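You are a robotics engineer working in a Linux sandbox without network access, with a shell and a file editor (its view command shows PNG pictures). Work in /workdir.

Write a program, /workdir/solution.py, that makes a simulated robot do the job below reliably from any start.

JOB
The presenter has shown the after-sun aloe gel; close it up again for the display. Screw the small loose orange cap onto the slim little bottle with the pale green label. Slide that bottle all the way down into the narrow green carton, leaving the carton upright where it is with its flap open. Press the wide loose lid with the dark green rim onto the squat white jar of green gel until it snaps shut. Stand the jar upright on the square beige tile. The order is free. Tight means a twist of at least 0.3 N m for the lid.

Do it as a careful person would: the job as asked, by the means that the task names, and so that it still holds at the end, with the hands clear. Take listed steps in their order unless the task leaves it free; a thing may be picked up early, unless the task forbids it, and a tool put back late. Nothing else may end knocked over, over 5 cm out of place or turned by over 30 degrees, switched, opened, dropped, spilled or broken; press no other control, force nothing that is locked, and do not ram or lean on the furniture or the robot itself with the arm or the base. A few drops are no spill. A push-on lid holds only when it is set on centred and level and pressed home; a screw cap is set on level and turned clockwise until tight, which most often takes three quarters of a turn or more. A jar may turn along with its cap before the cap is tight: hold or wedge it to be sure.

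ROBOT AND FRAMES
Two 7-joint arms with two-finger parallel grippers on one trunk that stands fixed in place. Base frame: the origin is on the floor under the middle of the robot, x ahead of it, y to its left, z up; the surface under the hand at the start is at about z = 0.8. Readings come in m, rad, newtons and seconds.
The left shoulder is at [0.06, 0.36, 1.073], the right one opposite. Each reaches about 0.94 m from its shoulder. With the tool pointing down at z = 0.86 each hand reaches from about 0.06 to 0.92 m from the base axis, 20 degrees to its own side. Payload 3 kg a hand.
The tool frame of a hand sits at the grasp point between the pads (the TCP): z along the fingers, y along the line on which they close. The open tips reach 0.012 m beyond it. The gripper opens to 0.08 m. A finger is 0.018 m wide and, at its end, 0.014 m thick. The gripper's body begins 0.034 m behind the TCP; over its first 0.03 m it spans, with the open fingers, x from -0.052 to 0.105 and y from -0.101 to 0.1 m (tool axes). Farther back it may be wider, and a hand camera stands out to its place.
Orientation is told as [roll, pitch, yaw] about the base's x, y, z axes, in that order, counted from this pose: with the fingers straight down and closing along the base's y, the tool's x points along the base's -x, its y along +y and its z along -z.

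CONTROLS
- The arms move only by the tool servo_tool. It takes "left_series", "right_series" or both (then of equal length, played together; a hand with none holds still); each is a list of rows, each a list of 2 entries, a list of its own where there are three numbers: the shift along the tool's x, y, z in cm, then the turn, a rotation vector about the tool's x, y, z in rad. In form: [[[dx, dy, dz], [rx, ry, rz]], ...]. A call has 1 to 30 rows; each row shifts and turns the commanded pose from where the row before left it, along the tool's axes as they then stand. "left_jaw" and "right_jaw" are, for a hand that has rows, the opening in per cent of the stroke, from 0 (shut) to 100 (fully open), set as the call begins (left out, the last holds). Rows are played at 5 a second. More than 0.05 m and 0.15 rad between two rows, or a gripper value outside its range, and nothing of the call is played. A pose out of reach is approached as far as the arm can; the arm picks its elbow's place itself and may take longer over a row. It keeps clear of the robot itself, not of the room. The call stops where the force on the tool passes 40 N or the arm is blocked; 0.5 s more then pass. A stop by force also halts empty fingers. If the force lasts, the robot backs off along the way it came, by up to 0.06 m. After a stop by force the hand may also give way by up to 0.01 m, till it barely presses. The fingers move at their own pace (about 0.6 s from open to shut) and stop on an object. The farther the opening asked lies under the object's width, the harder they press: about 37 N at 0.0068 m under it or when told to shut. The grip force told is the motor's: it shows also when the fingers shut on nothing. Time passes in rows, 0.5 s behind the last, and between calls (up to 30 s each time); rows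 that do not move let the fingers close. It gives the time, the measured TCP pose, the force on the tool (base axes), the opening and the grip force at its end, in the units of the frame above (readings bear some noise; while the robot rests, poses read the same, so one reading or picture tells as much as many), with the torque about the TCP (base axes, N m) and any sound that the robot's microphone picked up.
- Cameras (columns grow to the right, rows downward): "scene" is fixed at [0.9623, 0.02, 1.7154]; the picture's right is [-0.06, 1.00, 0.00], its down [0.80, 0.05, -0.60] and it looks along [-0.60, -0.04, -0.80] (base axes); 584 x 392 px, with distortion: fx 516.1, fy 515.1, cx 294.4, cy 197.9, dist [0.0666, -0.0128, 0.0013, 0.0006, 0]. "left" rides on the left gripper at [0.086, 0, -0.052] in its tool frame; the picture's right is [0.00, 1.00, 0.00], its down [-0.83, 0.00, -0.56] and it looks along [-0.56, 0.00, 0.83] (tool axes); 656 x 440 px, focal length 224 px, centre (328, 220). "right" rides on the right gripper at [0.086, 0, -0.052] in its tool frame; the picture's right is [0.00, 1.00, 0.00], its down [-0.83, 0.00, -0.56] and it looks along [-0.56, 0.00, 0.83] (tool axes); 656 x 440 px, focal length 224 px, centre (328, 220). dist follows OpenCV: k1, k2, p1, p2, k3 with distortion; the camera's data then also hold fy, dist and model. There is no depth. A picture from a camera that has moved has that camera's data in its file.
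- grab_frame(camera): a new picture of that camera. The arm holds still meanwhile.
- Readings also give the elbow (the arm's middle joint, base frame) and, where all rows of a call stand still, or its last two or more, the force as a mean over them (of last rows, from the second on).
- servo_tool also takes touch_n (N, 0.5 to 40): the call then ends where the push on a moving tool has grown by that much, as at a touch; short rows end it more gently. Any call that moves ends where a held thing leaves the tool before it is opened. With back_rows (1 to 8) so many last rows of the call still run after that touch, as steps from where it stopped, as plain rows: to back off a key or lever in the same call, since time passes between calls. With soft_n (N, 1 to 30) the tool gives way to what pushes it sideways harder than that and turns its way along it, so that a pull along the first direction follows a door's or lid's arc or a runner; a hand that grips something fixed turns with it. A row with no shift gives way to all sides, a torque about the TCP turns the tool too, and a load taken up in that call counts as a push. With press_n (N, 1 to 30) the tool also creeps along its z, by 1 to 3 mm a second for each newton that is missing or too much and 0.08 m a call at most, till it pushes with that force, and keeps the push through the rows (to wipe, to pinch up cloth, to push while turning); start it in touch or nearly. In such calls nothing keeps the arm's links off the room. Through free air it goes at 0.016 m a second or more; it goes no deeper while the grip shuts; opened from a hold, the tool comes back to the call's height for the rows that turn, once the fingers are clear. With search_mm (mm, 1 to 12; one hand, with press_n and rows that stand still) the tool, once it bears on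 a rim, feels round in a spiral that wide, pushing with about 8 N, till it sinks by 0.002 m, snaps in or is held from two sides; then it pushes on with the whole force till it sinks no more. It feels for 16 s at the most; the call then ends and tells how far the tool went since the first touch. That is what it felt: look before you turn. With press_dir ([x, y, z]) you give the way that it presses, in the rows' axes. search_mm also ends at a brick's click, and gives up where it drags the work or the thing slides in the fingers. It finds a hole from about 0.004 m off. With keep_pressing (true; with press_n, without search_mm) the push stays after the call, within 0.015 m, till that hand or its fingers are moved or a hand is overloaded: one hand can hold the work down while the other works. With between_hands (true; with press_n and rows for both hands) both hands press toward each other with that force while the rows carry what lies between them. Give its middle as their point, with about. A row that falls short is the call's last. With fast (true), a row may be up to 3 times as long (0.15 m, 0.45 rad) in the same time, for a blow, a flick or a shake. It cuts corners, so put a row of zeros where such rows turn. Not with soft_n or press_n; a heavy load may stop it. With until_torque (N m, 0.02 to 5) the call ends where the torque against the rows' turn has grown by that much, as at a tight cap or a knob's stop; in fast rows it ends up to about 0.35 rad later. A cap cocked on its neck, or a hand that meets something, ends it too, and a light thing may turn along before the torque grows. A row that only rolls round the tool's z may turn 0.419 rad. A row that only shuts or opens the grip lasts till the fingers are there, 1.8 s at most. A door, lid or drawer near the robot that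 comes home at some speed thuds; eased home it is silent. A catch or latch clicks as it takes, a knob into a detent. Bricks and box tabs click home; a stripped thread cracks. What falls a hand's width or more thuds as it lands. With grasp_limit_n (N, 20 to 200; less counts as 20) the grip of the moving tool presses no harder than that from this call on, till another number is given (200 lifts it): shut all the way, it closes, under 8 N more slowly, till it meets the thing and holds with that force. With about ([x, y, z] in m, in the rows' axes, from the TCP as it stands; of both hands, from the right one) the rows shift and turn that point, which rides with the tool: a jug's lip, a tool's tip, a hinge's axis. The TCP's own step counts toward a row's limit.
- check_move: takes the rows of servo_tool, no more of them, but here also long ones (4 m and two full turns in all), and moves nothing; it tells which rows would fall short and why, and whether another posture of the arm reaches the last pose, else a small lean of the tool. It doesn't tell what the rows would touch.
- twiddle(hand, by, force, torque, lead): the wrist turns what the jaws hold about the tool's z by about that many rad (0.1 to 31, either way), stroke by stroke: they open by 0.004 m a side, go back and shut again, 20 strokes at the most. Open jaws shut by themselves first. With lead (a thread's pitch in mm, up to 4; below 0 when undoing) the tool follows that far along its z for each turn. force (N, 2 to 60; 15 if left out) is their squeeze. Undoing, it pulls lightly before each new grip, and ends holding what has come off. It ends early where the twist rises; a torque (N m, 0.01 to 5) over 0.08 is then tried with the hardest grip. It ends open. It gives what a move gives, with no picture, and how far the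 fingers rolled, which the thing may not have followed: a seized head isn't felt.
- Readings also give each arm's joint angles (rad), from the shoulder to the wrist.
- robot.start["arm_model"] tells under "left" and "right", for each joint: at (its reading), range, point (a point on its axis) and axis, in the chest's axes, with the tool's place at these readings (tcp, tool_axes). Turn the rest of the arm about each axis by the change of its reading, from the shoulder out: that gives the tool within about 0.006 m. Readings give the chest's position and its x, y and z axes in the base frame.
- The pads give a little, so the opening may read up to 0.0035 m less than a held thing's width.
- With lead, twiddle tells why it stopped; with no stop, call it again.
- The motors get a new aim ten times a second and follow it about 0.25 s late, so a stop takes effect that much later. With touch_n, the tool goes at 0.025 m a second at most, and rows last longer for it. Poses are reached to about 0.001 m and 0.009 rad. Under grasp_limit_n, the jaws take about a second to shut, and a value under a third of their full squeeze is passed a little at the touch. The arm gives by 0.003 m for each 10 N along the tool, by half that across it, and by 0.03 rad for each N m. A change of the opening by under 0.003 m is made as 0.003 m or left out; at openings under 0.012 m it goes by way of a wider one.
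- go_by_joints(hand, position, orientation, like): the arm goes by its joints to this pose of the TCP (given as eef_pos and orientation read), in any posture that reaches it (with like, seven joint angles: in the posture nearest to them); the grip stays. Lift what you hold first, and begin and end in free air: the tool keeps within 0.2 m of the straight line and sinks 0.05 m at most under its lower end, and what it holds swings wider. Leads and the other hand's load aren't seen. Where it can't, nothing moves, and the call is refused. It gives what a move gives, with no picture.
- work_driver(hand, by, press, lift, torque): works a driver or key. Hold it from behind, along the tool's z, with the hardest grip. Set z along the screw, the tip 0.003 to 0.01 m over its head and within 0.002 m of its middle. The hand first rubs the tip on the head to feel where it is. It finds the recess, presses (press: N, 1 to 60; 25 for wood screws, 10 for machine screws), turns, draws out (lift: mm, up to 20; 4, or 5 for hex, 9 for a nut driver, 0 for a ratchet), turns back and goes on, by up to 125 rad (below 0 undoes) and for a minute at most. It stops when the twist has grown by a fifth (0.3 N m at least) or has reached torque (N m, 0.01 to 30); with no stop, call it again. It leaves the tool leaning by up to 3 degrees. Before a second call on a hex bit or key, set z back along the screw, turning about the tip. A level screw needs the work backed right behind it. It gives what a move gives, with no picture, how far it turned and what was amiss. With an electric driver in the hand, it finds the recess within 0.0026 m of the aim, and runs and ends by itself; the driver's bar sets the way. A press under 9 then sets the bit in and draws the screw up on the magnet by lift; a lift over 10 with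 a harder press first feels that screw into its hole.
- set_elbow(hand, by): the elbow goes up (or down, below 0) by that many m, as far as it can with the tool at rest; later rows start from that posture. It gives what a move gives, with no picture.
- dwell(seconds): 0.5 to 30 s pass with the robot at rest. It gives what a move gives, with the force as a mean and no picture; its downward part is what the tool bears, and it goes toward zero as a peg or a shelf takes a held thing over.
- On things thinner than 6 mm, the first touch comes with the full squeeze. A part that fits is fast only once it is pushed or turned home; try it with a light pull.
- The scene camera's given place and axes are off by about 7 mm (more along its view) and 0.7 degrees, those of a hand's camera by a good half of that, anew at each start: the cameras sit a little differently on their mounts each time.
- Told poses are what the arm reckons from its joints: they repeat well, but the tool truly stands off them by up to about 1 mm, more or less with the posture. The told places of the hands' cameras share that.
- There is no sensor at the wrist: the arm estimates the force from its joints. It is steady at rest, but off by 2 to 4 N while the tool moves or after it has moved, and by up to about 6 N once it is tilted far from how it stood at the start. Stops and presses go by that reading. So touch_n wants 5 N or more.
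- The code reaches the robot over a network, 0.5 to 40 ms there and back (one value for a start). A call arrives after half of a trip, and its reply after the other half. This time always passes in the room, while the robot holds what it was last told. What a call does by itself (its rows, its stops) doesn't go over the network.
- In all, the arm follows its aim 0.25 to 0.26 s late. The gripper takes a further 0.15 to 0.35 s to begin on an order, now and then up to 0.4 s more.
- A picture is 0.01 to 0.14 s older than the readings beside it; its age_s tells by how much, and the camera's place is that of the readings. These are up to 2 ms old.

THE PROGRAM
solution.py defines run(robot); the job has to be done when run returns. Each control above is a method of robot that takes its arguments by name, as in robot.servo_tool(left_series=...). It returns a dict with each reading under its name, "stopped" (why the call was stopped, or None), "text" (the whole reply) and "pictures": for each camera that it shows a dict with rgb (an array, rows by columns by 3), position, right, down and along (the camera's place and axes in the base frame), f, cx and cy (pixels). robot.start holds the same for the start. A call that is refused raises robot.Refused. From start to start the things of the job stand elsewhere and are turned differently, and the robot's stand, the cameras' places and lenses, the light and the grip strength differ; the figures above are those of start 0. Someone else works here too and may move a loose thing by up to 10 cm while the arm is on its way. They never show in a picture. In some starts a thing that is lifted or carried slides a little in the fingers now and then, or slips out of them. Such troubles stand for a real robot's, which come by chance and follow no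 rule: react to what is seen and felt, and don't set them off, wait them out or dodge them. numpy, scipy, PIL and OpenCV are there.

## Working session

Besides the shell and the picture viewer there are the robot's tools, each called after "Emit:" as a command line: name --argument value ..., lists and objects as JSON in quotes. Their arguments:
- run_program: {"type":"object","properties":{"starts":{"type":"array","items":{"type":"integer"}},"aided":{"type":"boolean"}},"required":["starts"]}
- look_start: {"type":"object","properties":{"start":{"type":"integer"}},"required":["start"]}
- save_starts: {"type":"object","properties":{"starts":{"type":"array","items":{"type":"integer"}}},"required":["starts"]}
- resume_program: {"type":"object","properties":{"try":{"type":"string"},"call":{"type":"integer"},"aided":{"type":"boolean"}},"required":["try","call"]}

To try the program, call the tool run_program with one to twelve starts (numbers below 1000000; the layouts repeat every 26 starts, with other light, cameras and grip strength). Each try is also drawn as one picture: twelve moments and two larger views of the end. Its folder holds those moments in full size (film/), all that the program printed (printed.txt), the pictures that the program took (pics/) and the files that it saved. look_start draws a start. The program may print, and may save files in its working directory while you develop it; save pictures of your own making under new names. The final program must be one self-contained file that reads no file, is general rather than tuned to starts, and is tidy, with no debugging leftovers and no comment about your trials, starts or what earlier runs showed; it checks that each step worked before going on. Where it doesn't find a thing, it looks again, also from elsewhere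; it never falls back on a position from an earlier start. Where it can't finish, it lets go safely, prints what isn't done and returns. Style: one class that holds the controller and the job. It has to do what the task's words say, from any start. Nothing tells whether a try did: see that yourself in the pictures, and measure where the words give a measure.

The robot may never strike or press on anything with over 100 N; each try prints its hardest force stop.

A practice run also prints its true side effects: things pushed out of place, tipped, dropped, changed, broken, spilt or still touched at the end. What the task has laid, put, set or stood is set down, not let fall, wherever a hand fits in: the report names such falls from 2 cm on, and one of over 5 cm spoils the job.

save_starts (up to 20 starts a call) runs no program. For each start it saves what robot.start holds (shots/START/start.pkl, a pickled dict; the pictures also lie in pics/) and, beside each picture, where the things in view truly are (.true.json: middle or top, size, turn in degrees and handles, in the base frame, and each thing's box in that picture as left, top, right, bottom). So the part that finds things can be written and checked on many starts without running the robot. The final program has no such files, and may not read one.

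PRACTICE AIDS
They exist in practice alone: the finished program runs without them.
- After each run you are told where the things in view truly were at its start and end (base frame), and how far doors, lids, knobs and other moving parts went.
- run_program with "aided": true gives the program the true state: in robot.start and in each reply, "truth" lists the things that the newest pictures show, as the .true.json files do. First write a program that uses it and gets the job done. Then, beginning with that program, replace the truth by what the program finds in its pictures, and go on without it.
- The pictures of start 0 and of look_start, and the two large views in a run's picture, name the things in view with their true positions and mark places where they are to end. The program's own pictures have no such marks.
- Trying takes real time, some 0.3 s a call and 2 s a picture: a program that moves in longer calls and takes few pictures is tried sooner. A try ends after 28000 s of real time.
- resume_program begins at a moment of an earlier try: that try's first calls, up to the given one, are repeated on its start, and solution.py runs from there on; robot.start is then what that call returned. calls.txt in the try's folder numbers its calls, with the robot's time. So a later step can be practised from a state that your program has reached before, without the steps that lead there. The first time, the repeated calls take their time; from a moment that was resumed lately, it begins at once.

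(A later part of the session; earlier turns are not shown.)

```bash
cd /workdir; cat dev/src/d_job.py dev/src/x_aided.py
```

```text
    # ---- Picking and placing ----

    def grip_stance(self, hand, name, place=None, tilts=(0.0,)):
        place = self.at[name] if place is None else place
        height, _, gap = GRIP[name]
        return self.stance(hand, place[:3] + [0, 0, height], gap, (name,), tilts)

    def pick(self, hand, name, tilts=(0.0,)):
        self.park(OTHER[hand])
        height, width, gap = GRIP[name]
        for _ in range(4):
            pose = self.grip_stance(hand, name, tilts=tilts)
            if pose is None:
                raise RuntimeError(f"the {hand} hand cannot get at the {name}")
            if self.gap[hand] != gap:
                self.jaws(hand, gap)
            self.travel(hand, raised(pose, 0.04))
            self.pinpoint(hand, name)
            if np.linalg.norm(self.at[name][:2] - pose[:2]) < 0.008:
                break
        else:
            raise RuntimeError(f"the {name} does not stay where it was seen")
        pose[:2] = self.at[name][:2]
        self.move(hand, raised(pose, 0.04), raised(pose, 0.018))
        if self.touch(hand, pose, 8.0) and self.pose(hand)[2] > pose[2] + 0.002:
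            raise RuntimeError(f"the fingers met something above the {name}")
        self.jaws(hand, 0.0)
        if abs(self.opening(hand) - width) > 0.005:
            raise RuntimeError(f"the fingers missed the {name}")
        self.gap[hand] = width
        self.load[hand] = (name, self.pose(hand)[2] - self.at.pop(name)[2])
        self.move(hand, raised(pose, 0.025), step=0.01)

    def put(self, hand, place):
        name, hang = self.load[hand]
        pose = self.stance(hand, np.r_[place[:2], place[2] + hang], GRIP[name][2], ("tile",), (self.aim[hand][4],))
        if pose is None:
            raise RuntimeError(f"there is no room to put the {name} down")
        self.travel(hand, raised(pose, 0.025))
        self.inspect(hand)
        if not self.touch(hand, raised(pose, -0.008)):
            raise RuntimeError(f"the {name} did not come to stand")
        self.release(hand)
        self.at[name] = np.r_[self.pose(hand)[:2], place[2], 0.0]
        self.move(hand, raised(self.aim[hand], 0.04))

    def release(self, hand):
        name, self.load[hand] = self.load[hand][0], None
        self.jaws(hand, GRIP[name][2])

    def free_spot(self, name, hands, near):
        """A bare place with room around it that all these hands reach."""
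        spots = np.mgrid[0.3:0.8:0.02, -0.4:0.45:0.02].reshape(2, -1).T
        points = np.vstack([self.obstacles((name,)), self.clutter])
        tall = np.where(points[:, 2] > TABLE + 0.07, 0.06, 0.0)
        space = np.array([(np.linalg.norm(points[:, :2] - spot, axis=1) - tall).min() for spot in spots])
        cost = np.linalg.norm(spots - near[:2], axis=1) - 5 * np.minimum(space, 0.09)
        for spot in spots[np.argsort(cost)]:
            place = np.r_[spot, TABLE, 0.0]
            if (all(0.37 < np.linalg.norm(spot - self.shoulder(hand)[:2]) < 0.72 for hand in hands)
                    and all(self.grip_stance(hand, name, place) is not None for hand in hands)):
                return place
        raise RuntimeError(f"there is no free spot for the {name}")

    def bring(self, name, to):
        """Sets a thing on a free spot where the hand 'to' can take it from straight above."""
        for tilts in ((0.0,), (-0.42, -0.3, -0.15, 0.15, 0.3)):
            for hand in (to, OTHER[to]):
                if self.grip_stance(hand, name, tilts=tilts) is not None:
                    spot = self.free_spot(name, {hand, to}, self.at[name])
                    self.pick(hand, name, tilts)
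                    return self.put(hand, spot)
        raise RuntimeError(f"no hand can get at the {name}")

    # ---- The bottle ----

    def screwing_stroke(self, hand):
        """The first and last pose of a long clockwise stroke over the bottle, or None."""
        point = self.at["bottle"][:3] + [0, 0, 0.124]
        first, last = (np.r_[point, 0.0, 0.0, self.mid_yaw(hand, point) + yaw] for yaw in (2.4, -2.4))
        way = between(first, last, 1.0, 0.15)
        if self.room(hand, way, self.obstacles(("bottle", "cap")), 0.044) > 0.01 and self.reaches(hand, first, last):
            return first, last
        return None

    def screw_cap_on(self):
        hand = "left"
        if self.screwing_stroke(hand) is None:
            self.bring("bottle", hand)
        if self.grip_stance(hand, "cap") is None:
            self.bring("cap", hand)
        self.pick(hand, "cap")
        first, last = self.screwing_stroke(hand)
        view = first.copy()
        view[5] -= 1.6
        self.travel(hand, raised(view, 0.045))
        self.pinpoint(hand, "bottle")
        first, last = self.screwing_stroke(hand)
        self.move(hand, raised(first, 0.04))
        self.pinpoint(hand, "bottle")
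        offset = self.inspect(hand)
        first[:2] = self.at["bottle"][:2] - offset[:2]
        self.move(hand, raised(first, 0.016))
        self.trim(hand)
        if not self.touch(hand, raised(first, -0.006), step=0.003):
            raise RuntimeError("the cap did not meet the bottle")
        seat = self.pose(hand)[2]
        self.note("seat", seat - self.load[hand][1])
        start = raised(self.aim[hand], -0.0025)
        self.glide(hand, start)
        for k in range(1, 5):
            end = start + np.array([0, 0, -0.0024, 0, 0, -4.8]) * k / 4
            self.glide(hand, end)
            self.note("sunk", seat - self.pose(hand)[2])
        self.at.pop("bottle")
        self.load[hand] = ("capped bottle", self.pose(hand)[2] - TABLE)
        self.move(hand, raised(self.aim[hand], 0.03), step=0.01)
        self.inspect(hand)

    def meeting(self, hand):
        """Where the hand holds the bottle up, and the other hand's pose that grips it from the side."""
        helper, points = OTHER[hand], np.vstack([self.obstacles(), self.clutter])
        spots = np.mgrid[0.4:0.61:0.05, -0.05:0.21:0.05, 0.935:1.13:0.03].reshape(3, -1).T * [1, SIDE[hand], 1]
        cost = np.linalg.norm(spots[:, :2] - self.aim[hand][:2], axis=1) + 3 * spots[:, 2]
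        for spot in spots[np.argsort(cost)]:
            side = np.r_[spot, 0.0, -1.45, SIDE[hand] * np.pi / 2]
            ready = side - np.r_[0.0, 0.07 * SIDE[hand], np.zeros(4)]
            top = np.r_[spot + [0, 0, self.load[hand][1] - 0.05], 0.0, 0.0, self.mid_yaw(hand, spot) + 2.0]
            if (self.room(helper, [side, ready], points, STROKE) > 0.025
                    and self.room(hand, between(top, top - [0, 0, 0, 0, 0, 4.0], 1.0, 0.3), points, 0.044, self.load[hand]) > 0.025
                    and self.reaches(helper, side, ready) and self.reaches(hand, top)):
                return top, ready, side
        raise RuntimeError("there is no room for the hands to meet")

    def tighten_cap(self, hand):
        helper = OTHER[hand]
        top, ready, side = self.meeting(hand)
        self.travel(hand, top)
        self.jaws(helper, STROKE)
        above = raised(ready, 1.16 - ready[2]) - np.r_[0.0, 0.08 * SIDE[hand], np.zeros(4)]
        self.move(helper, above, ready + [0, -0.02 * SIDE[hand], 0, 0, 0, 0], ready)
        self.look(helper)
        self.inspect(hand)
        self.move(helper, side, step=0.02)
        self.look(helper)
        self.jaws(helper, 0.0)
        self.inspect(hand)
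        self.twist(hand)
        self.jaws(hand, 0.044)
        self.move(hand, raised(self.aim[hand], 0.005))
        self.jaws(hand, 0.0)
        self.gap[hand] = 0.024
        self.load[hand] = ("capped bottle", self.load[hand][1] + 0.005)
        self.jaws(helper, STROKE)
        self.move(helper, ready, above)
        self.park(helper)

    def twist(self, hand):
        end = self.aim[hand] - [0, 0, 0, 0, 0, 3.0]
        self.glide(hand, end, turn=0.08, until_torque=0.28)
        for _ in range(5):
            self.glide(hand, self.aim[hand] - [0, 0, 0, 0, 0, 0.16], turn=0.08)
        self.glide(hand, self.aim[hand] + [0, 0, 0, 0, 0, 0.03])

    def carton_stance(self, hand, hang):
        place = self.at["carton"]
        yaws = place[3] + np.pi * np.arange(-2, 3)
        yaws = [yaw + off for yaw in yaws for off in (-0.5, 0.0, 0.5) if abs(yaw + off - self.mid_yaw(hand, place)) < 2.6]
        return self.stance(hand, place[:3] + [0, 0, CARTON[2] + TIP + 0.002], 0.032, ("carton", "capped bottle"),
                           yaws=yaws, rise=hang + 0.01, least=0.005)

    def box_bottle(self, hand):
        if self.carton_stance(hand, self.load[hand][1]) is None:
            self.put(hand, self.free_spot("capped bottle", HANDS, self.aim[hand]))
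            hand = OTHER[hand]
            self.pick(hand, "capped bottle")
        hang = self.load[hand][1]
        pose = self.carton_stance(hand, hang)
        self.travel(hand, raised(pose, hang + 0.01))
        self.pinpoint(hand, "carton")
        self.inspect(hand)
        self.move(hand, raised(pose, hang - 0.005))
        self.look(hand)
        if self.touch(hand, pose, step=0.005):
            raise RuntimeError("the bottle caught on the carton")
        self.load[hand] = None
        self.jaws(hand, 0.032)
        self.move(hand, raised(pose, 0.05))
        self.look(hand)

    # ---- The jar ----

    def shut_jar(self):
        tile = self.at["tile"] + [0, 0, TILE[1], 0]
        def lacks(hand):
            return (2 * (self.grip_stance(hand, "jar") is None) + 2 * (self.grip_stance(hand, "lid") is None)
                    + (self.stance(hand, tile[:3] + [0, 0, 0.057], STROKE, ("tile", "jar")) is None))
        hand = min(HANDS[::-1], key=lacks)
        if self.stance(hand, self.at["jar"][:3] + [0, 0, 0.057], STROKE, ("jar", "lid")) is None:
            self.bring("jar", hand)
        if self.grip_stance(hand, "lid") is None:
            self.bring("lid", hand)
        self.pick(hand, "lid")
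        pose = self.stance(hand, self.at["jar"][:3] + [0, 0, 0.0433 + self.load[hand][1]], STROKE, ("jar",))
        self.travel(hand, raised(pose, 0.07))
        self.pinpoint(hand, "jar")
        offset = self.inspect(hand)
        pose[:2] = self.at["jar"][:2] - offset[:2]
        self.move(hand, raised(pose, 0.012))
        self.trim(hand)
        self.heard = ""
        if not self.touch(hand, raised(pose, -0.005), step=0.003):
            raise RuntimeError("the lid did not meet the jar")
        for _ in range(6):
            self.glide(hand, raised(self.aim[hand], -0.003), step=0.002)
            if "snap" in self.heard or self.now[hand + "_ft_force"][2] > 26:
                break
        if "snap" not in self.heard:
            raise RuntimeError("the lid did not snap")
        self.at.pop("jar")
        self.load[hand] = ("shut jar", self.pose(hand)[2] - TABLE)
        self.move(hand, raised(pose, 0.025), step=0.005)
        if self.stance(hand, tile[:3] + [0, 0, 0.057], STROKE, ("tile",)) is None:
            self.put(hand, self.free_spot("shut jar", HANDS, self.aim[hand]))
            hand = OTHER[hand]
            self.pick(hand, "shut jar")
        self.put(hand, tile)
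        self.look(hand)
        self.park(hand)

    def work(self):
        self.survey()
        self.screw_cap_on()
        self.tighten_cap("left")
        self.box_bottle("left")
        self.shut_jar()


import json, traceback
class Dev(AloeGelJob):
    def __init__(self, robot):
        super().__init__(robot)
        self.f = open("out.txt", "w"); self.T = {}; self.calls = 0; self.shots = []; self.absorb(robot.start)
        self.clutter = np.array([[9.0, 9, 9]])
    def absorb(self, reply):
        for t in reply.get("truth") or []:
            n = t["name"]
            if n == "lid": n = "cap" if t["size"][0] < 0.04 else "lid"
            if n == "gel carton" and "top" in t: continue
            n = {"aloe gel bottle": "bottle", "aloe gel jar": "jar", "gel carton": "carton", "swatch tile": "tile"}.get(n, n)
            self.T[n] = t
    def note(self, *a):
        print("  #", *[np.round(x, 4) if isinstance(x, (float, np.ndarray)) else x for x in a], file=self.f, flush=True)
    def servo(self, hand, rows, **o):
        before = dict(self.T)
        s = super().servo(hand, rows, **o); self.calls += 1; self.absorb(self.now); n = self.now
        ch = [f"{k}{v['centre']}y{v['yaw']:.0f}t{v['tilt']}" for k, v in self.T.items() if k in ("cap", "bottle", "jar", "lid", "carton", "tile") and k in before and (v["centre"], v["yaw"], v["tilt"]) != (before[k]["centre"], before[k]["yaw"], before[k]["tilt"])]
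        who = [f.name for f in traceback.extract_stack()[:-1] if f.name not in ("glide", "servo", "run", "work", "<module>", "_run_code", "_run_module_as_main")][-2:]
        print(f"{self.calls} t{n['time']:.0f} {'/'.join(who)} {hand[0]} {n[hand+'_eef_pos']}{n[hand+'_orientation']} F{n[hand+'_ft_force']} Tz{n[hand+'_torque'][2]} o{n[hand+'_opening']} g{n[hand+'_gripper_force']} {('TOUCH' if 'as much as was asked' in (s or '') else s or '')[:120]} {n.pop('heard', '')} {' '.join(ch)}".replace(", ", ","), file=self.f, flush=True)
        return s
    def look(self, hand, tag="look"):
        r = self.robot.grab_frame(camera=hand); self.calls += 1; self.absorb(r)
        self.shots.append(dict(call=self.calls, cam=hand, tag=tag, truth=dict(self.T), pose=self.pose(hand).tolist() if hand != "scene" else None, opening=self.opening(hand) if hand != "scene" else None, load=self.load.get(hand)))
        json.dump(self.shots, open("shots.json", "w"))
    def place_of(self, n):
        t = self.T[{"capped bottle": "bottle", "shut jar": "jar"}.get(n, n)]
        yaw = np.radians(t["yaw"]) + (np.pi / 2 if n == "carton" else 0)
        return np.array([t["centre"][0], t["centre"][1], TABLE, (yaw + np.pi) % (2 * np.pi) - np.pi])
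    def survey(self):
        for hand in HANDS:
            self.park(OTHER[hand])
            for y in (0.3, 0.06):
                self.move(hand, np.array([0.47, y * SIDE[hand], 1.13, 0, 0.35, 0])); self.look(hand, "survey")
            self.park(hand)
        for n in ("cap", "bottle", "jar", "lid", "carton", "tile"): self.at[n] = self.place_of(n)
        self.clutter = np.array([v["centre"] for k, v in self.T.items() if "shuttle" in k or "mask" in k and "centre" in v])
    def pinpoint(self, hand, name):
        self.look(hand, "pin " + name)
        for n in self.at:
            p = self.place_of(n)
            if np.linalg.norm(p[:2] - self.at[n][:2]) > 0.006: self.note("MOVED", n, self.at[n], p)
            self.at[n] = p
    def inspect(self, hand):
        name = self.load[hand][0]
        self.look(hand, "held " + name)
        t = self.T[{"capped bottle": "cap", "shut jar": "lid"}.get(name, name)]
        off = np.array(t["centre"]) - self.pose(hand)[:3]
        self.note("held", name, off, t["tilt"])
        return off


def run(robot):
    job = Dev(robot)
    try:
        job.work()
    except Exception as e:
        print("FAILED", e); job.note("FAILED", e)
        for h in HANDS: job.look(h, "fail")
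        job.servo("left", [STILL] * 8); job.look("scene", "fail")
```

```bash
cd /workdir; for s in 1 4 8 3; do echo == $s; grep -n -E "tighten|twist|#" runs/008_start$s/out.txt | cut -c1-330; done
```

```text
== 1
15:  # held bottle [ 0.0006  0.0001 -0.0598] 0
26:  # held cap [-0.0012  0.0006 -0.0056] 0
31:  # seat 0.9214
34:  # sunk -0.0002
36:  # sunk -0.0003
38:  # sunk -0.0007
40:  # sunk 0.001
42:  # held capped bottle [-0.0008  0.     -0.0053] 0
44:47 t68 tighten_cap/jaws r [0.3307,-0.5599,1.1993][0.002,0.0,-0.002] F[-0.6,-0.9,-0.8] Tz-0.15 o0.0801 g0.1   cap[0.4,0.05,1.011]y-64t0
45:48 t74 tighten_cap/move r [0.401,-0.0201,0.935][0.018,-1.451,1.548] F[-0.9,-1.4,-0.1] Tz-0.15 o0.0801 g0.0   
46:  # held capped bottle [ 0.0001  0.0006 -0.0062] 0
47:51 t76 tighten_cap/move r [0.4015,0.0502,0.9353][0.026,-1.45,1.541] F[-0.8,-0.7,-0.2] Tz-0.12 o0.0801 g0.1   
48:53 t77 tighten_cap/jaws r [0.4013,0.0502,0.9353][0.024,-1.45,1.543] F[-0.9,-0.4,-0.4] Tz-0.15 o0.0 g28.1   
49:  # held capped bottle [ 0.      0.0004 -0.0062] 0
50:55 t79 tighten_cap/twist l [0.4001,0.0497,1.0172][-0.001,0.002,-0.035] F[-0.4,0.5,0.8] Tz0.09 o0.0228 g38.1 stopped in row 8 (left hand): the torque grew by the amount asked; the commanded pose is now the measured one  cap[0.4,0.05,1.011]y-93t0
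51:56 t80 tighten_cap/twist l [0.3998,0.0493,1.0174][-0.002,0.001,-0.192] F[-0.2,-0.4,0.0] Tz0.14 o0.0228 g37.9   cap[0.4,0.05,1.012]y-102t0
52:57 t81 tighten_cap/twist l [0.4002,0.0497,1.0174][-0.002,0.0,-0.349] F[0.0,1.9,-0.2] Tz0.06 o0.0228 g37.8   cap[0.4,0.05,1.012]y-111t0
53:58 t82 tighten_cap/twist l [0.3999,0.0494,1.0174][-0.002,0.0,-0.511] F[1.0,-0.1,0.5] Tz0.08 o0.0228 g37.8   cap[0.4,0.05,1.012]y-120t0
54:59 t83 tighten_cap/twist l [0.4003,0.0497,1.0174][-0.002,0.0,-0.669] F[0.2,0.6,1.0] Tz0.04 o0.0228 g37.8   cap[0.4,0.05,1.012]y-129t0
55:60 t84 tighten_cap/twist l [0.4,0.0494,1.0174][-0.002,0.0,-0.831] F[-0.3,0.3,0.3] Tz0.05 o0.0228 g37.7   cap[0.4,0.05,1.012]y-139t0
56:61 t85 tighten_cap/twist l [0.4,0.0495,1.0174][-0.002,0.0,-0.804] F[-0.4,-0.8,0.0] Tz0.08 o0.0228 g38.4   cap[0.4,0.05,1.012]y-137t0
57:62 t86 tighten_cap/jaws l [0.4,0.0495,1.0174][-0.002,0.0,-0.804] F[-0.5,-0.8,0.1] Tz0.07 o0.0438 g0.0   cap[0.4,0.051,0.952]y-135t8
58:63 t87 tighten_cap/move l [0.4,0.0496,1.0223][-0.002,0.0,-0.804] F[0.2,0.8,-0.5] Tz-0.1 o0.0438 g0.0   
59:64 t88 tighten_cap/jaws l [0.4,0.0496,1.0223][-0.002,0.0,-0.804] F[0.2,0.8,-0.5] Tz-0.11 o0.0 g29.8   
60:65 t90 tighten_cap/jaws r [0.4013,0.0502,0.9353][0.024,-1.45,1.543] F[-0.8,-0.3,-0.4] Tz-0.14 o0.0795 g0.0  thud cap[0.375,0.05,0.808]y-28t180
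61:66 t92 tighten_cap/move r [0.4012,-0.1,1.1599][0.04,-1.445,1.526] F[0.6,-0.5,-0.5] Tz-0.19 o0.0795 g0.0   
64:  # FAILED the capped bottle slipped out of the left hand
== 4
16:  # held cap [ 0.0001  0.0004 -0.0051] 0
22:  # seat 0.9217
25:  # sunk -0.0005
27:  # sunk -0.0009
29:  # sunk -0.0006
31:  # sunk 0.0066
33:  # held capped bottle [ 0.      0.0004 -0.0051] 0
35:37 t57 tighten_cap/jaws r [0.3296,-0.5608,1.2001][0.002,-0.002,-0.004] F[0.1,1.2,0.6] Tz-0.07 o0.0799 g0.0   
36:38 t63 tighten_cap/move r [0.4017,-0.021,0.9347][-0.024,-1.45,1.593] F[-0.9,-1.1,0.0] Tz-0.04 o0.0799 g0.0   cap[0.401,0.05,1.006]y-20t0
37:  # held capped bottle [ 0.0003  0.0011 -0.0051] 0
38:41 t65 tighten_cap/move r [0.4027,0.0487,0.9353][-0.021,-1.448,1.59] F[-1.8,-1.0,0.3] Tz-0.11 o0.0799 g0.2   cap[0.401,0.05,1.006]y-20t0
39:43 t66 tighten_cap/jaws r [0.4027,0.0485,0.9353][-0.021,-1.448,1.59] F[-1.8,-0.7,0.3] Tz-0.1 o0.0 g22.4   
40:  # held capped bottle [ 0.0003  0.0003 -0.005 ] 0
41:45 t72 tighten_cap/twist l [0.4008,0.0499,1.0108][-0.002,-0.003,-1.892] F[0.0,2.0,-0.1] Tz-0.14 o0.0227 g28.9   cap[0.401,0.049,1.006]y-155t0
42:46 t76 tighten_cap/twist l [0.401,0.0501,1.0108][-0.002,-0.003,-2.515] F[-1.7,0.7,1.2] Tz0.15 o0.0227 g29.1 stopped in row 8 (left hand): the torque grew by the amount asked; the commanded pose is now the measured one  cap[0.4,0.05,1.006]y169t0
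43:47 t77 tighten_cap/twist l [0.4008,0.05,1.0108][0.0,-0.004,-2.676] F[-0.8,-1.2,0.1] Tz0.09 o0.0227 g29.0   cap[0.4,0.05,1.006]y160t0
44:48 t78 tighten_cap/twist l [0.4008,0.05,1.0108][0.0,-0.003,-2.836] F[-0.9,-0.6,0.4] Tz0.0 o0.0227 g29.5   cap[0.4,0.05,1.006]y151t0
45:49 t80 tighten_cap/twist l [0.401,0.0501,1.0107][0.0,-0.004,-2.995] F[-0.4,0.4,-1.0] Tz0.13 o0.0227 g28.8   cap[0.4,0.05,1.006]y142t0
46:50 t81 tighten_cap/twist l [0.4008,0.0499,1.0107][0.0,-0.002,3.126] F[-0.6,0.0,1.2] Tz0.06 o0.0227 g28.6   cap[0.4,0.05,1.006]y132t0
47:51 t82 tighten_cap/twist l [0.401,0.0502,1.0106][0.0,-0.002,2.971] F[-0.6,-0.1,0.3] Tz0.09 o0.0227 g28.8   cap[0.4,0.051,1.005]y123t0
48:52 t82 tighten_cap/twist l [0.401,0.0502,1.0105][0.0,-0.002,2.993] F[-1.3,1.7,-0.3] Tz0.02 o0.0227 g28.9   cap[0.4,0.051,1.005]y125t0
49:53 t84 tighten_cap/jaws l [0.401,0.0502,1.0105][0.0,-0.002,2.993] F[-1.2,1.7,-0.2] Tz0.04 o0.0437 g0.1   cap[0.401,0.052,0.952]y126t8
50:54 t84 tighten_cap/move l [0.401,0.0507,1.0161][0.0,-0.002,2.993] F[-2.1,1.1,1.2] Tz-0.01 o0.0437 g0.0   
51:55 t86 tighten_cap/jaws l [0.401,0.0507,1.016][0.0,-0.002,2.993] F[-2.1,1.2,1.3] Tz-0.01 o0.0 g23.2   
52:56 t87 tighten_cap/jaws r [0.4027,0.0486,0.9353][-0.021,-1.448,1.59] F[-1.9,-0.6,0.4] Tz-0.09 o0.0797 g0.1  thud,thud 
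53:57 t89 tighten_cap/move r [0.4021,-0.1015,1.1603][-0.011,-1.443,1.579] F[-1.5,-0.3,0.3] Tz-0.12 o0.0797 g0.0   
56:  # FAILED the capped bottle slipped out of the left hand
== 8
15:  # held bottle [ 0.0009 -0.0003 -0.0598] 0
26:  # held cap [ 0.0002 -0.0004 -0.0056] 0
32:  # seat 0.9216
35:  # sunk 0.0032
37:  # sunk 0.0039
39:  # sunk 0.0052
41:  # sunk 0.006
43:  # held capped bottle [-0.0001  0.0002 -0.0051] 0
46:49 t78 tighten_cap/jaws r [0.3296,-0.561,1.2007][0.0,0.0,-0.002] F[-1.1,-2.8,-1.7] Tz0.01 o0.08 g0.2   
47:50 t85 tighten_cap/move r [0.4003,-0.1217,0.9351][-0.037,-1.444,1.609] F[0.8,-2.5,2.2] Tz0.5 o0.08 g0.0   bottle[0.44,-0.156,0.862]y-9t4
48:  # held capped bottle [-0.0002  0.0004 -0.0057] 0
49:53 t86 tighten_cap/move r [0.4006,-0.0515,0.9349][0.005,-1.445,1.564] F[-1.2,-1.5,0.1] Tz0.34 o0.08 g0.1   bottle[0.424,-0.092,0.815]y12t90
50:55 t88 tighten_cap/jaws r [0.4003,-0.0514,0.9349][0.005,-1.445,1.566] F[-1.4,-1.7,0.1] Tz0.32 o0.0 g26.5   
51:  # held capped bottle [-0.0004  0.     -0.0055] 0
52:57 t96 tighten_cap/twist l [0.3995,-0.0502,1.0128][-0.004,0.002,-2.023] F[-0.4,0.0,-0.3] Tz0.03 o0.0225 g35.3   cap[0.4,-0.05,1.008]y142t0
53:58 t98 tighten_cap/twist l [0.3987,-0.0494,1.0135][-0.002,0.0,-2.658] F[1.0,0.1,-1.3] Tz-0.05 o0.0225 g35.3   cap[0.399,-0.049,1.008]y105t0
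54:59 t99 tighten_cap/twist l [0.3986,-0.0495,1.0135][-0.002,0.0,-2.813] F[-0.5,0.6,-0.8] Tz0.03 o0.0225 g34.7   cap[0.399,-0.049,1.008]y96t0
55:60 t100 tighten_cap/twist l [0.3986,-0.0495,1.0135][-0.002,0.0,-2.978] F[0.8,-0.4,0.4] Tz0.01 o0.0225 g34.9   cap[0.399,-0.049,1.008]y87t0
56:61 t101 tighten_cap/twist l [0.3985,-0.0495,1.0134][-0.002,0.0,-3.136] F[-0.2,0.7,0.6] Tz0.02 o0.0225 g35.2   cap[0.399,-0.05,1.008]y78t0
57:62 t102 tighten_cap/twist l [0.3992,-0.0496,1.0133][-0.002,0.0,2.984] F[1.2,0.0,0.0] Tz0.04 o0.0225 g34.6   cap[0.4,-0.05,1.008]y69t0
58:63 t104 tighten_cap/twist l [0.3991,-0.0497,1.0132][-0.002,0.0,2.824] F[0.8,0.0,0.4] Tz0.07 o0.0225 g34.9   cap[0.399,-0.05,1.008]y59t0
59:64 t104 tighten_cap/twist l [0.3991,-0.0496,1.0132][-0.002,0.0,2.85] F[0.4,0.6,0.0] Tz0.01 o0.0225 g35.3   cap[0.399,-0.05,1.008]y61t0
60:65 t106 tighten_cap/jaws l [0.3991,-0.0496,1.0133][-0.002,0.0,2.85] F[0.4,0.6,0.0] Tz0.0 o0.0437 g0.0   cap[0.399,-0.048,0.952]y63t8
61:66 t106 tighten_cap/move l [0.3994,-0.0495,1.0183][-0.002,0.0,2.85] F[-0.4,0.9,0.6] Tz-0.16 o0.0437 g0.0   
62:67 t107 tighten_cap/jaws l [0.3994,-0.0495,1.0184][-0.002,0.0,2.85] F[-0.4,0.8,0.6] Tz-0.15 o0.0 g24.5   
63:68 t109 tighten_cap/jaws r [0.4003,-0.0514,0.9349][0.003,-1.445,1.566] F[-0.9,-1.8,0.0] Tz0.32 o0.08 g0.0  thud bottle[0.426,-0.091,0.815]y12t90
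64:69 t111 tighten_cap/move r [0.3997,-0.2015,1.1596][0.012,-1.44,1.557] F[0.8,-1.8,1.1] Tz0.27 o0.08 g0.1   
67:  # FAILED the capped bottle slipped out of the left hand
== 3
16:  # held cap [ 0.0002  0.0003 -0.0054] 0
22:  # seat 0.9124
25:  # sunk 0.0008
27:  # sunk 0.0013
29:  # sunk 0.0021
31:  # sunk 0.0025
33:  # held capped bottle [-0.0002  0.     -0.0054] 0
36:38 t58 tighten_cap/jaws r [0.3311,-0.5608,1.1999][0.002,0.004,0.002] F[1.0,1.1,-1.4] Tz-0.01 o0.08 g0.1   bottle[0.501,0.15,0.974]y61t0
37:39 t64 tighten_cap/move r [0.4986,0.0799,0.9642][-0.012,-1.449,1.585] F[0.8,2.5,-1.1] Tz0.34 o0.08 g0.0   bottle[0.501,0.149,0.974]y61t0 cap[0.5,0.149,1.031]y1t0
38:  # held capped bottle [-0.0002  0.     -0.0049] 0
39:42 t65 tighten_cap/move r [0.4983,0.1498,0.9644][-0.007,-1.449,1.58] F[0.2,2.3,-0.9] Tz0.43 o0.08 g0.1   
40:44 t67 tighten_cap/jaws r [0.4986,0.1499,0.9643][0.047,-1.452,1.525] F[2.4,2.2,-1.1] Tz0.39 o0.0288 g43.0   bottle[0.5,0.149,0.974]y61t0 cap[0.5,0.15,1.031]y1t0
41:  # held capped bottle [ 0.0003  0.0006 -0.005 ] 0
42:46 t68 tighten_cap/twist l [0.4992,0.1493,1.0359][0.002,0.005,0.585] F[0.8,3.0,1.8] Tz-0.35 o0.0227 g42.6 stopped in row 4 (left hand): the torque grew by the amount asked; the commanded pose is now the measured one  bottle[0.499,0.149,0.974]y60t0 cap[0.5,0.15,1.031]y-9t0
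43:47 t69 tighten_cap/twist l [0.4994,0.1497,1.0358][-0.004,0.005,0.436] F[0.1,1.1,0.3] Tz0.49 o0.0227 g42.5   bottle[0.5,0.15,0.974]y59t0 cap[0.5,0.15,1.03]y-18t0
44:48 t70 tighten_cap/twist l [0.4993,0.1488,1.0362][-0.003,0.007,0.267] F[1.9,-0.3,0.2] Tz0.15 o0.0227 g43.1   bottle[0.499,0.149,0.974]y50t1 cap[0.5,0.149,1.031]y-28t1
45:49 t71 tighten_cap/twist l [0.4994,0.1496,1.0358][-0.004,0.007,0.113] F[1.5,-2.1,0.1] Tz0.53 o0.0227 g43.0   bottle[0.499,0.149,0.974]y44t1 cap[0.5,0.15,1.03]y-36t1
46:50 t72 tighten_cap/twist l [0.4993,0.1494,1.0356][0.0,0.004,-0.045] F[1.5,1.3,0.9] Tz0.76 o0.0227 g43.1   bottle[0.5,0.149,0.974]y43t0 cap[0.5,0.149,1.03]y-45t0
47:51 t73 tighten_cap/twist l [0.4989,0.1495,1.0359][-0.005,0.005,-0.211] F[1.0,2.0,-1.2] Tz0.31 o0.0226 g43.1   bottle[0.499,0.149,0.974]y43t0 cap[0.5,0.149,1.031]y-44t0
48:52 t74 tighten_cap/twist l [0.4988,0.1495,1.0359][-0.005,0.005,-0.196] F[1.1,2.3,-1.8] Tz0.01 o0.0226 g43.1   bottle[0.499,0.149,0.974]y44t0 cap[0.5,0.149,1.031]y-43t0
49:53 t75 tighten_cap/jaws l [0.4991,0.1493,1.0361][-0.005,0.005,-0.178] F[-0.2,2.9,1.3] Tz-0.13 o0.0435 g0.0   cap[0.499,0.15,1.03]y-43t0
50:54 t75 tighten_cap/move l [0.4993,0.1495,1.0408][-0.005,0.004,-0.178] F[0.0,1.0,1.5] Tz0.01 o0.0435 g0.0   cap[0.5,0.15,1.03]y-43t0
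51:55 t77 tighten_cap/jaws l [0.4993,0.1495,1.0408][-0.003,0.004,-0.178] F[0.4,1.1,1.7] Tz0.01 o0.0224 g42.9   cap[0.5,0.149,1.03]y-43t0
52:56 t78 tighten_cap/jaws r [0.4984,0.1498,0.9641][0.051,-1.45,1.515] F[1.0,2.4,-2.1] Tz0.37 o0.0797 g0.0   bottle[0.499,0.149,0.973]y44t0
53:57 t80 tighten_cap/move r [0.4981,-0.0006,1.1594][0.063,-1.449,1.501] F[0.1,3.1,-1.5] Tz0.27 o0.0797 g0.0   cap[0.499,0.15,1.03]y-43t0
56:  # held capped bottle [ 0.0005 -0.0007 -0.0108] 0
69:  # held lid [ 0.0027  0.0025 -0.0083] 0
77:  # held shut jar [ 0.0025  0.0014 -0.0078] 0
```

```bash
cd /workdir; for s in 1 4 8 3 6 7; do echo == $s; grep -n -E "screw_cap_on|# (seat|held cap )" runs/008_start$s/out.txt | cut -c1-260; done
```

```text
== 1
25:32 t46 screw_cap_on/move l [0.4202,0.2604,0.9636][0.001,0.0,1.339] F[0.4,-0.9,-0.3] Tz0.1 o0.0228 g38.9   cap[0.42,0.261,0.958]y-14t0
26:  # held cap [-0.0012  0.0006 -0.0056] 0
27:35 t47 screw_cap_on/move l [0.4213,0.2598,0.9397][0.0,0.0,1.34] F[0.3,0.8,0.6] Tz0.17 o0.0228 g38.5   cap[0.421,0.261,0.934]y-14t0
28:36 t48 screw_cap_on/trim l [0.4213,0.2599,0.9398][0.0,0.0,1.34] F[0.1,0.8,0.6] Tz0.16 o0.0228 g37.5   
29:37 t48 screw_cap_on/trim l [0.4211,0.2594,0.9403][0.0,0.0,1.339] F[-0.1,0.7,0.6] Tz0.15 o0.0228 g38.4   cap[0.421,0.26,0.934]y-14t0
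30:38 t50 screw_cap_on/touch l [0.4216,0.2591,0.9357][0.001,0.0,1.34] F[0.7,0.0,0.5] Tz0.04 o0.0228 g38.0 TOUCH  cap[0.421,0.26,0.93]y-14t0
31:  # seat 0.9214
32:39 t50 screw_cap_on l [0.4214,0.2592,0.9355][0.0,0.0,1.34] F[0.1,0.8,7.6] Tz0.05 o0.0228 g38.3   
33:40 t53 screw_cap_on l [0.4216,0.259,0.9359][0.003,-0.003,0.145] F[-1.4,0.2,10.3] Tz-0.03 o0.0228 g38.1   bottle[0.422,0.264,0.862]y23t4 cap[0.421,0.259,0.93]y-83t0
35:41 t55 screw_cap_on l [0.422,0.259,0.936][0.005,0.0,-1.053] F[1.0,1.3,11.5] Tz0.07 o0.0228 g38.0   bottle[0.427,0.263,0.862]y4t8 cap[0.422,0.259,0.93]y-151t0
37:42 t57 screw_cap_on l [0.4224,0.2588,0.9364][0.005,0.005,-2.257] F[1.0,-1.2,12.7] Tz0.15 o0.0228 g37.9   bottle[0.428,0.258,0.862]y-16t11 cap[0.422,0.259,0.931]y140t0
39:43 t60 screw_cap_on l [0.4226,0.2584,0.9347][0.002,0.003,2.829] F[-0.5,-1.2,9.3] Tz0.1 o0.0228 g37.9   bottle[0.424,0.253,0.862]y-32t15 cap[0.422,0.259,0.929]y71t0
41:44 t61 screw_cap_on/move l [0.4208,0.259,0.9593][-0.004,-0.003,2.831] F[-0.6,-0.5,1.2] Tz-0.2 o0.0228 g37.6   bottle[0.421,0.197,0.815]y-1t90 cap[0.42,0.259,0.954]y71t0
== 4
15:21 t33 screw_cap_on/move l [0.5119,0.1866,0.9641][0.003,-0.002,1.241] F[-0.5,0.6,0.7] Tz0.0 o0.0227 g29.5   cap[0.512,0.187,0.959]y24t0
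16:  # held cap [ 0.0001  0.0004 -0.0051] 0
17:24 t34 screw_cap_on/move l [0.512,0.1863,0.9399][0.002,-0.002,1.248] F[0.4,0.0,0.5] Tz0.11 o0.0227 g29.0   cap[0.513,0.187,0.935]y25t0
18:25 t35 screw_cap_on/trim l [0.5113,0.1856,0.9397][0.004,-0.002,1.248] F[-0.7,-0.9,0.0] Tz0.13 o0.0227 g29.1   cap[0.512,0.187,0.935]y25t0
19:26 t36 screw_cap_on/trim l [0.5114,0.1856,0.9398][0.004,-0.002,1.248] F[-0.6,-0.9,0.1] Tz0.15 o0.0227 g29.0   
20:27 t36 screw_cap_on/trim l [0.513,0.1856,0.9396][0.004,-0.002,1.248] F[-2.3,-1.8,0.4] Tz0.04 o0.0227 g28.9   cap[0.513,0.187,0.934]y25t0
21:28 t38 screw_cap_on/touch l [0.5134,0.1853,0.9352][0.004,-0.002,1.248] F[-0.9,-0.8,0.7] Tz0.1 o0.0227 g29.1 TOUCH  cap[0.514,0.186,0.93]y25t0
22:  # seat 0.9217
23:29 t38 screw_cap_on l [0.5129,0.1853,0.9352][0.0,0.0,1.248] F[-1.0,0.1,6.1] Tz0.01 o0.0227 g29.1   cap[0.513,0.186,0.93]y25t0
24:30 t41 screw_cap_on l [0.5134,0.185,0.9357][-0.004,-0.002,0.049] F[-1.2,0.1,8.1] Tz0.14 o0.0227 g28.9   bottle[0.512,0.19,0.861]y3t4 cap[0.514,0.185,0.93]y-44t0
26:31 t43 screw_cap_on l [0.5134,0.1855,0.9361][0.007,0.0,-1.156] F[-0.9,0.0,10.7] Tz0.21 o0.0227 g28.6   bottle[0.517,0.192,0.862]y-6t8 cap[0.514,0.185,0.931]y-113t0
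28:32 t45 screw_cap_on l [0.5138,0.1843,0.9358][0.007,0.009,-2.355] F[-0.1,-1.1,12.4] Tz-0.04 o0.0227 g29.3   bottle[0.521,0.187,0.862]y-26t11 cap[0.514,0.184,0.931]y178t1
30:33 t48 screw_cap_on l [0.5122,0.1856,0.9286][0.0,0.004,2.737] F[-2.1,1.9,0.2] Tz0.11 o0.0227 g28.5   bottle[0.565,0.17,0.834]y-59t69 cap[0.512,0.186,0.923]y110t0
32:34 t49 screw_cap_on/move l [0.512,0.1856,0.9591][0.0,0.003,2.728] F[-0.7,2.4,0.7] Tz-0.15 o0.0227 g29.3   bottle[0.574,0.167,0.815]y-113t90 cap[0.512,0.186,0.954]y110t0
== 8
25:32 t53 screw_cap_on/move l [0.4418,-0.1596,0.9646][-0.003,0.002,0.676] F[0.7,0.4,-1.5] Tz0.1 o0.0225 g34.7   cap[0.442,-0.159,0.959]y-64t0
26:  # held cap [ 0.0002 -0.0004 -0.0056] 0
27:35 t54 screw_cap_on/move l [0.4411,-0.1596,0.9408][-0.003,0.002,0.672] F[0.7,1.4,0.5] Tz0.16 o0.0225 g34.6   cap[0.442,-0.159,0.935]y-64t0
28:36 t55 screw_cap_on/trim l [0.4411,-0.1593,0.9404][-0.003,0.002,0.672] F[0.7,1.2,0.0] Tz0.16 o0.0225 g35.3   
29:37 t55 screw_cap_on/trim l [0.4413,-0.1596,0.9389][-0.003,0.002,0.672] F[0.6,1.1,0.2] Tz0.15 o0.0225 g35.1   cap[0.442,-0.159,0.934]y-64t0
30:38 t56 screw_cap_on/trim l [0.44,-0.1593,0.9403][-0.003,0.002,0.672] F[1.2,1.1,-0.4] Tz0.07 o0.0225 g34.5   cap[0.441,-0.159,0.935]y-64t0
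31:39 t58 screw_cap_on/touch l [0.4404,-0.1597,0.9352][-0.003,0.002,0.672] F[1.2,0.1,1.2] Tz0.1 o0.0225 g35.2 TOUCH  cap[0.441,-0.159,0.93]y-64t0
32:  # seat 0.9216
33:40 t58 screw_cap_on l [0.4405,-0.1601,0.9352][-0.005,0.002,0.672] F[1.1,0.2,3.9] Tz0.1 o0.0225 g34.7   bottle[0.441,-0.161,0.861]y-8t0 cap[0.441,-0.16,0.93]y-64t0
34:41 t61 screw_cap_on l [0.4404,-0.1595,0.932][0.002,-0.002,-0.518] F[-0.2,0.3,0.0] Tz0.1 o0.0225 g35.1   bottle[0.441,-0.16,0.861]y-9t0 cap[0.441,-0.16,0.927]y-132t0
36:42 t63 screw_cap_on l [0.4404,-0.1601,0.9313][0.002,0.003,-1.719] F[0.9,-0.7,-0.1] Tz0.03 o0.0225 g34.6   cap[0.441,-0.16,0.926]y159t0
38:43 t65 screw_cap_on l [0.4407,-0.1597,0.93][0.003,0.0,-2.92] F[1.0,0.0,-0.2] Tz-0.06 o0.0225 g34.8   cap[0.44,-0.16,0.924]y90t0
40:44 t68 screw_cap_on l [0.4403,-0.1596,0.9292][0.0,0.004,2.159] F[0.9,0.2,-1.4] Tz-0.07 o0.0225 g35.4   cap[0.44,-0.16,0.924]y21t0
42:45 t69 screw_cap_on/move l [0.4401,-0.1592,0.9591][0.0,0.004,2.159] F[0.7,-0.6,-0.1] Tz-0.15 o0.0225 g35.5   cap[0.44,-0.159,0.954]y21t0
== 3
15:21 t33 screw_cap_on/move l [0.4988,0.1157,0.9634][0.0,0.0,1.101] F[1.3,3.0,1.3] Tz-0.12 o0.0227 g42.7   cap[0.499,0.116,0.958]y20t0
16:  # held cap [ 0.0002  0.0003 -0.0054] 0
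17:24 t34 screw_cap_on/move l [0.4984,0.1145,0.9397][-0.002,0.0,1.101] F[1.4,2.0,0.8] Tz-0.02 o0.0227 g42.9   cap[0.499,0.115,0.934]y20t0
18:25 t34 screw_cap_on/trim l [0.4991,0.1152,0.9396][-0.002,0.0,1.109] F[0.7,0.9,0.2] Tz-0.13 o0.0227 g42.9   cap[0.499,0.115,0.934]y21t0
19:26 t35 screw_cap_on/trim l [0.4991,0.1152,0.9397][-0.002,0.0,1.109] F[0.7,0.9,0.2] Tz-0.13 o0.0227 g43.4   
20:27 t36 screw_cap_on/trim l [0.4981,0.1143,0.9397][-0.002,0.0,1.109] F[1.6,1.1,0.2] Tz-0.13 o0.0227 g43.3   
21:28 t38 screw_cap_on/touch l [0.4984,0.1146,0.9258][0.0,0.0,1.109] F[1.3,0.5,0.8] Tz-0.02 o0.0227 g42.8 TOUCH  cap[0.499,0.115,0.921]y21t0
22:  # seat 0.9124
23:29 t38 screw_cap_on l [0.4986,0.1145,0.9257][0.0,0.0,1.109] F[0.8,0.9,4.8] Tz-0.02 o0.0227 g43.7   cap[0.499,0.115,0.92]y21t0
24:30 t41 screw_cap_on l [0.4987,0.1144,0.925][0.002,-0.003,-0.089] F[1.3,1.4,5.7] Tz-0.18 o0.0227 g42.8   bottle[0.5,0.114,0.861]y-168t0 cap[0.499,0.114,0.92]y-48t0
26:31 t43 screw_cap_on l [0.499,0.1135,0.9245][0.003,0.0,-1.295] F[1.9,2.0,8.3] Tz0.07 o0.0227 g43.4   bottle[0.5,0.113,0.861]y-177t0 cap[0.499,0.113,0.919]y-117t0
28:32 t45 screw_cap_on l [0.4994,0.1138,0.9237][0.003,0.004,-2.491] F[1.6,-0.2,8.0] Tz0.01 o0.0227 g42.5   bottle[0.5,0.113,0.861]y-178t0 cap[0.499,0.114,0.918]y175t0
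30:33 t48 screw_cap_on l [0.4988,0.114,0.9233][-0.002,0.002,2.589] F[-0.3,1.7,7.9] Tz-0.09 o0.0227 g43.2   bottle[0.499,0.114,0.861]y165t0 cap[0.499,0.114,0.918]y106t0
32:34 t49 screw_cap_on/move l [0.4982,0.114,0.9494][0.0,-0.002,2.588] F[-0.3,2.0,0.1] Tz-0.05 o0.0227 g42.9   bottle[0.498,0.114,0.887]y165t0 cap[0.498,0.114,0.944]y106t0
== 6
15:21 t32 screw_cap_on/move l [0.5582,0.3243,0.9632][0.0,-0.004,1.537] F[-0.3,0.5,0.0] Tz0.17 o0.0227 g39.0   cap[0.558,0.324,0.958]y15t0
16:  # held cap [-0.0002 -0.0003 -0.0052] 0
17:24 t32 screw_cap_on/move l [0.5584,0.324,0.9403][-0.002,-0.003,1.545] F[-0.6,-0.3,0.4] Tz0.11 o0.0227 g38.9   cap[0.558,0.324,0.935]y15t0
18:25 t34 screw_cap_on/touch l [0.5587,0.324,0.9256][0.0,-0.003,1.545] F[-0.5,0.2,0.2] Tz0.14 o0.0227 g39.1 TOUCH  bottle[0.559,0.324,0.861]y-131t0 cap[0.559,0.324,0.921]y15t0
19:  # seat 0.9123
20:26 t35 screw_cap_on l [0.5587,0.324,0.9255][-0.002,-0.003,1.545] F[-0.6,0.6,6.6] Tz0.11 o0.0227 g38.8   cap[0.559,0.324,0.92]y15t0
21:27 t37 screw_cap_on l [0.5597,0.3243,0.9247][0.0,0.004,0.345] F[-1.0,0.0,6.3] Tz0.04 o0.0227 g39.1   bottle[0.559,0.324,0.861]y-136t0 cap[0.559,0.324,0.92]y-53t0
23:28 t40 screw_cap_on l [0.5591,0.3245,0.924][0.0,-0.004,-0.861] F[-0.2,-1.0,6.7] Tz0.07 o0.0227 g39.1   bottle[0.559,0.324,0.861]y-138t0 cap[0.559,0.325,0.919]y-122t0
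25:29 t42 screw_cap_on l [0.5588,0.3246,0.9234][0.005,0.002,-2.054] F[-0.1,-0.3,6.2] Tz0.13 o0.0227 g38.9   bottle[0.559,0.324,0.861]y-141t0 cap[0.559,0.325,0.918]y169t0
27:30 t44 screw_cap_on l [0.5597,0.3249,0.9228][-0.002,0.005,3.026] F[-0.3,-0.4,7.7] Tz0.05 o0.0227 g39.0   bottle[0.56,0.325,0.861]y-164t0 cap[0.56,0.325,0.918]y100t0
29:31 t46 screw_cap_on/move l [0.558,0.3247,0.9489][0.0,0.0,3.027] F[-0.8,-0.1,-2.1] Tz0.05 o0.0227 g39.1   bottle[0.558,0.325,0.887]y-164t0 cap[0.558,0.325,0.944]y100t0
== 7
25:32 t44 screw_cap_on/move l [0.5403,0.2213,0.9644][0.002,-0.004,1.325] F[0.3,-1.0,-0.4] Tz-0.01 o0.0227 g39.1   cap[0.54,0.221,0.959]y3t0
26:  # held cap [-0.0003 -0.0003 -0.0054] 0
27:35 t44 screw_cap_on/move l [0.5403,0.2212,0.9397][0.002,-0.003,1.332] F[0.0,-0.6,0.8] Tz0.15 o0.0224 g39.0   cap[0.54,0.221,0.934]y3t0
28:36 t45 screw_cap_on/trim l [0.5405,0.2201,0.94][0.002,-0.003,1.332] F[0.0,-0.1,0.9] Tz0.13 o0.0224 g39.0   cap[0.541,0.22,0.934]y3t0
29:37 t47 screw_cap_on/touch l [0.5407,0.22,0.9262][0.002,-0.003,1.332] F[-1.3,-0.6,0.4] Tz0.06 o0.0224 g38.9 TOUCH  bottle[0.541,0.22,0.861]y-36t0 cap[0.541,0.22,0.921]y3t0
30:  # seat 0.9119
31:38 t48 screw_cap_on l [0.541,0.2199,0.9261][0.002,-0.003,1.332] F[-1.5,-0.7,4.5] Tz0.06 o0.0224 g38.8   cap[0.541,0.22,0.92]y3t0
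32:39 t50 screw_cap_on l [0.5407,0.2195,0.9251][0.002,-0.004,0.131] F[-0.8,0.7,6.2] Tz0.05 o0.0224 g38.9   bottle[0.541,0.22,0.861]y-37t0 cap[0.541,0.22,0.92]y-65t0
34:40 t52 screw_cap_on l [0.5405,0.22,0.9245][0.003,-0.004,-1.067] F[0.0,-0.3,6.2] Tz0.04 o0.0224 g39.1   bottle[0.541,0.22,0.861]y-38t0 cap[0.541,0.22,0.919]y-134t0
36:41 t55 screw_cap_on l [0.5408,0.22,0.9239][0.003,0.0,-2.271] F[-0.1,-1.4,4.5] Tz-0.03 o0.0224 g39.1   bottle[0.541,0.22,0.861]y-40t0 cap[0.541,0.22,0.918]y157t0
38:42 t57 screw_cap_on l [0.5412,0.2195,0.9234][0.0,0.0,2.815] F[-1.2,-0.3,9.5] Tz0.07 o0.0224 g39.2   bottle[0.541,0.22,0.861]y-68t0 cap[0.541,0.22,0.918]y88t0
40:43 t58 screw_cap_on/move l [0.5403,0.2203,0.9501][0.0,-0.002,2.815] F[-0.7,-1.2,-0.9] Tz-0.08 o0.0224 g38.5   bottle[0.54,0.22,0.887]y-68t0 cap[0.54,0.22,0.944]y88t0
```

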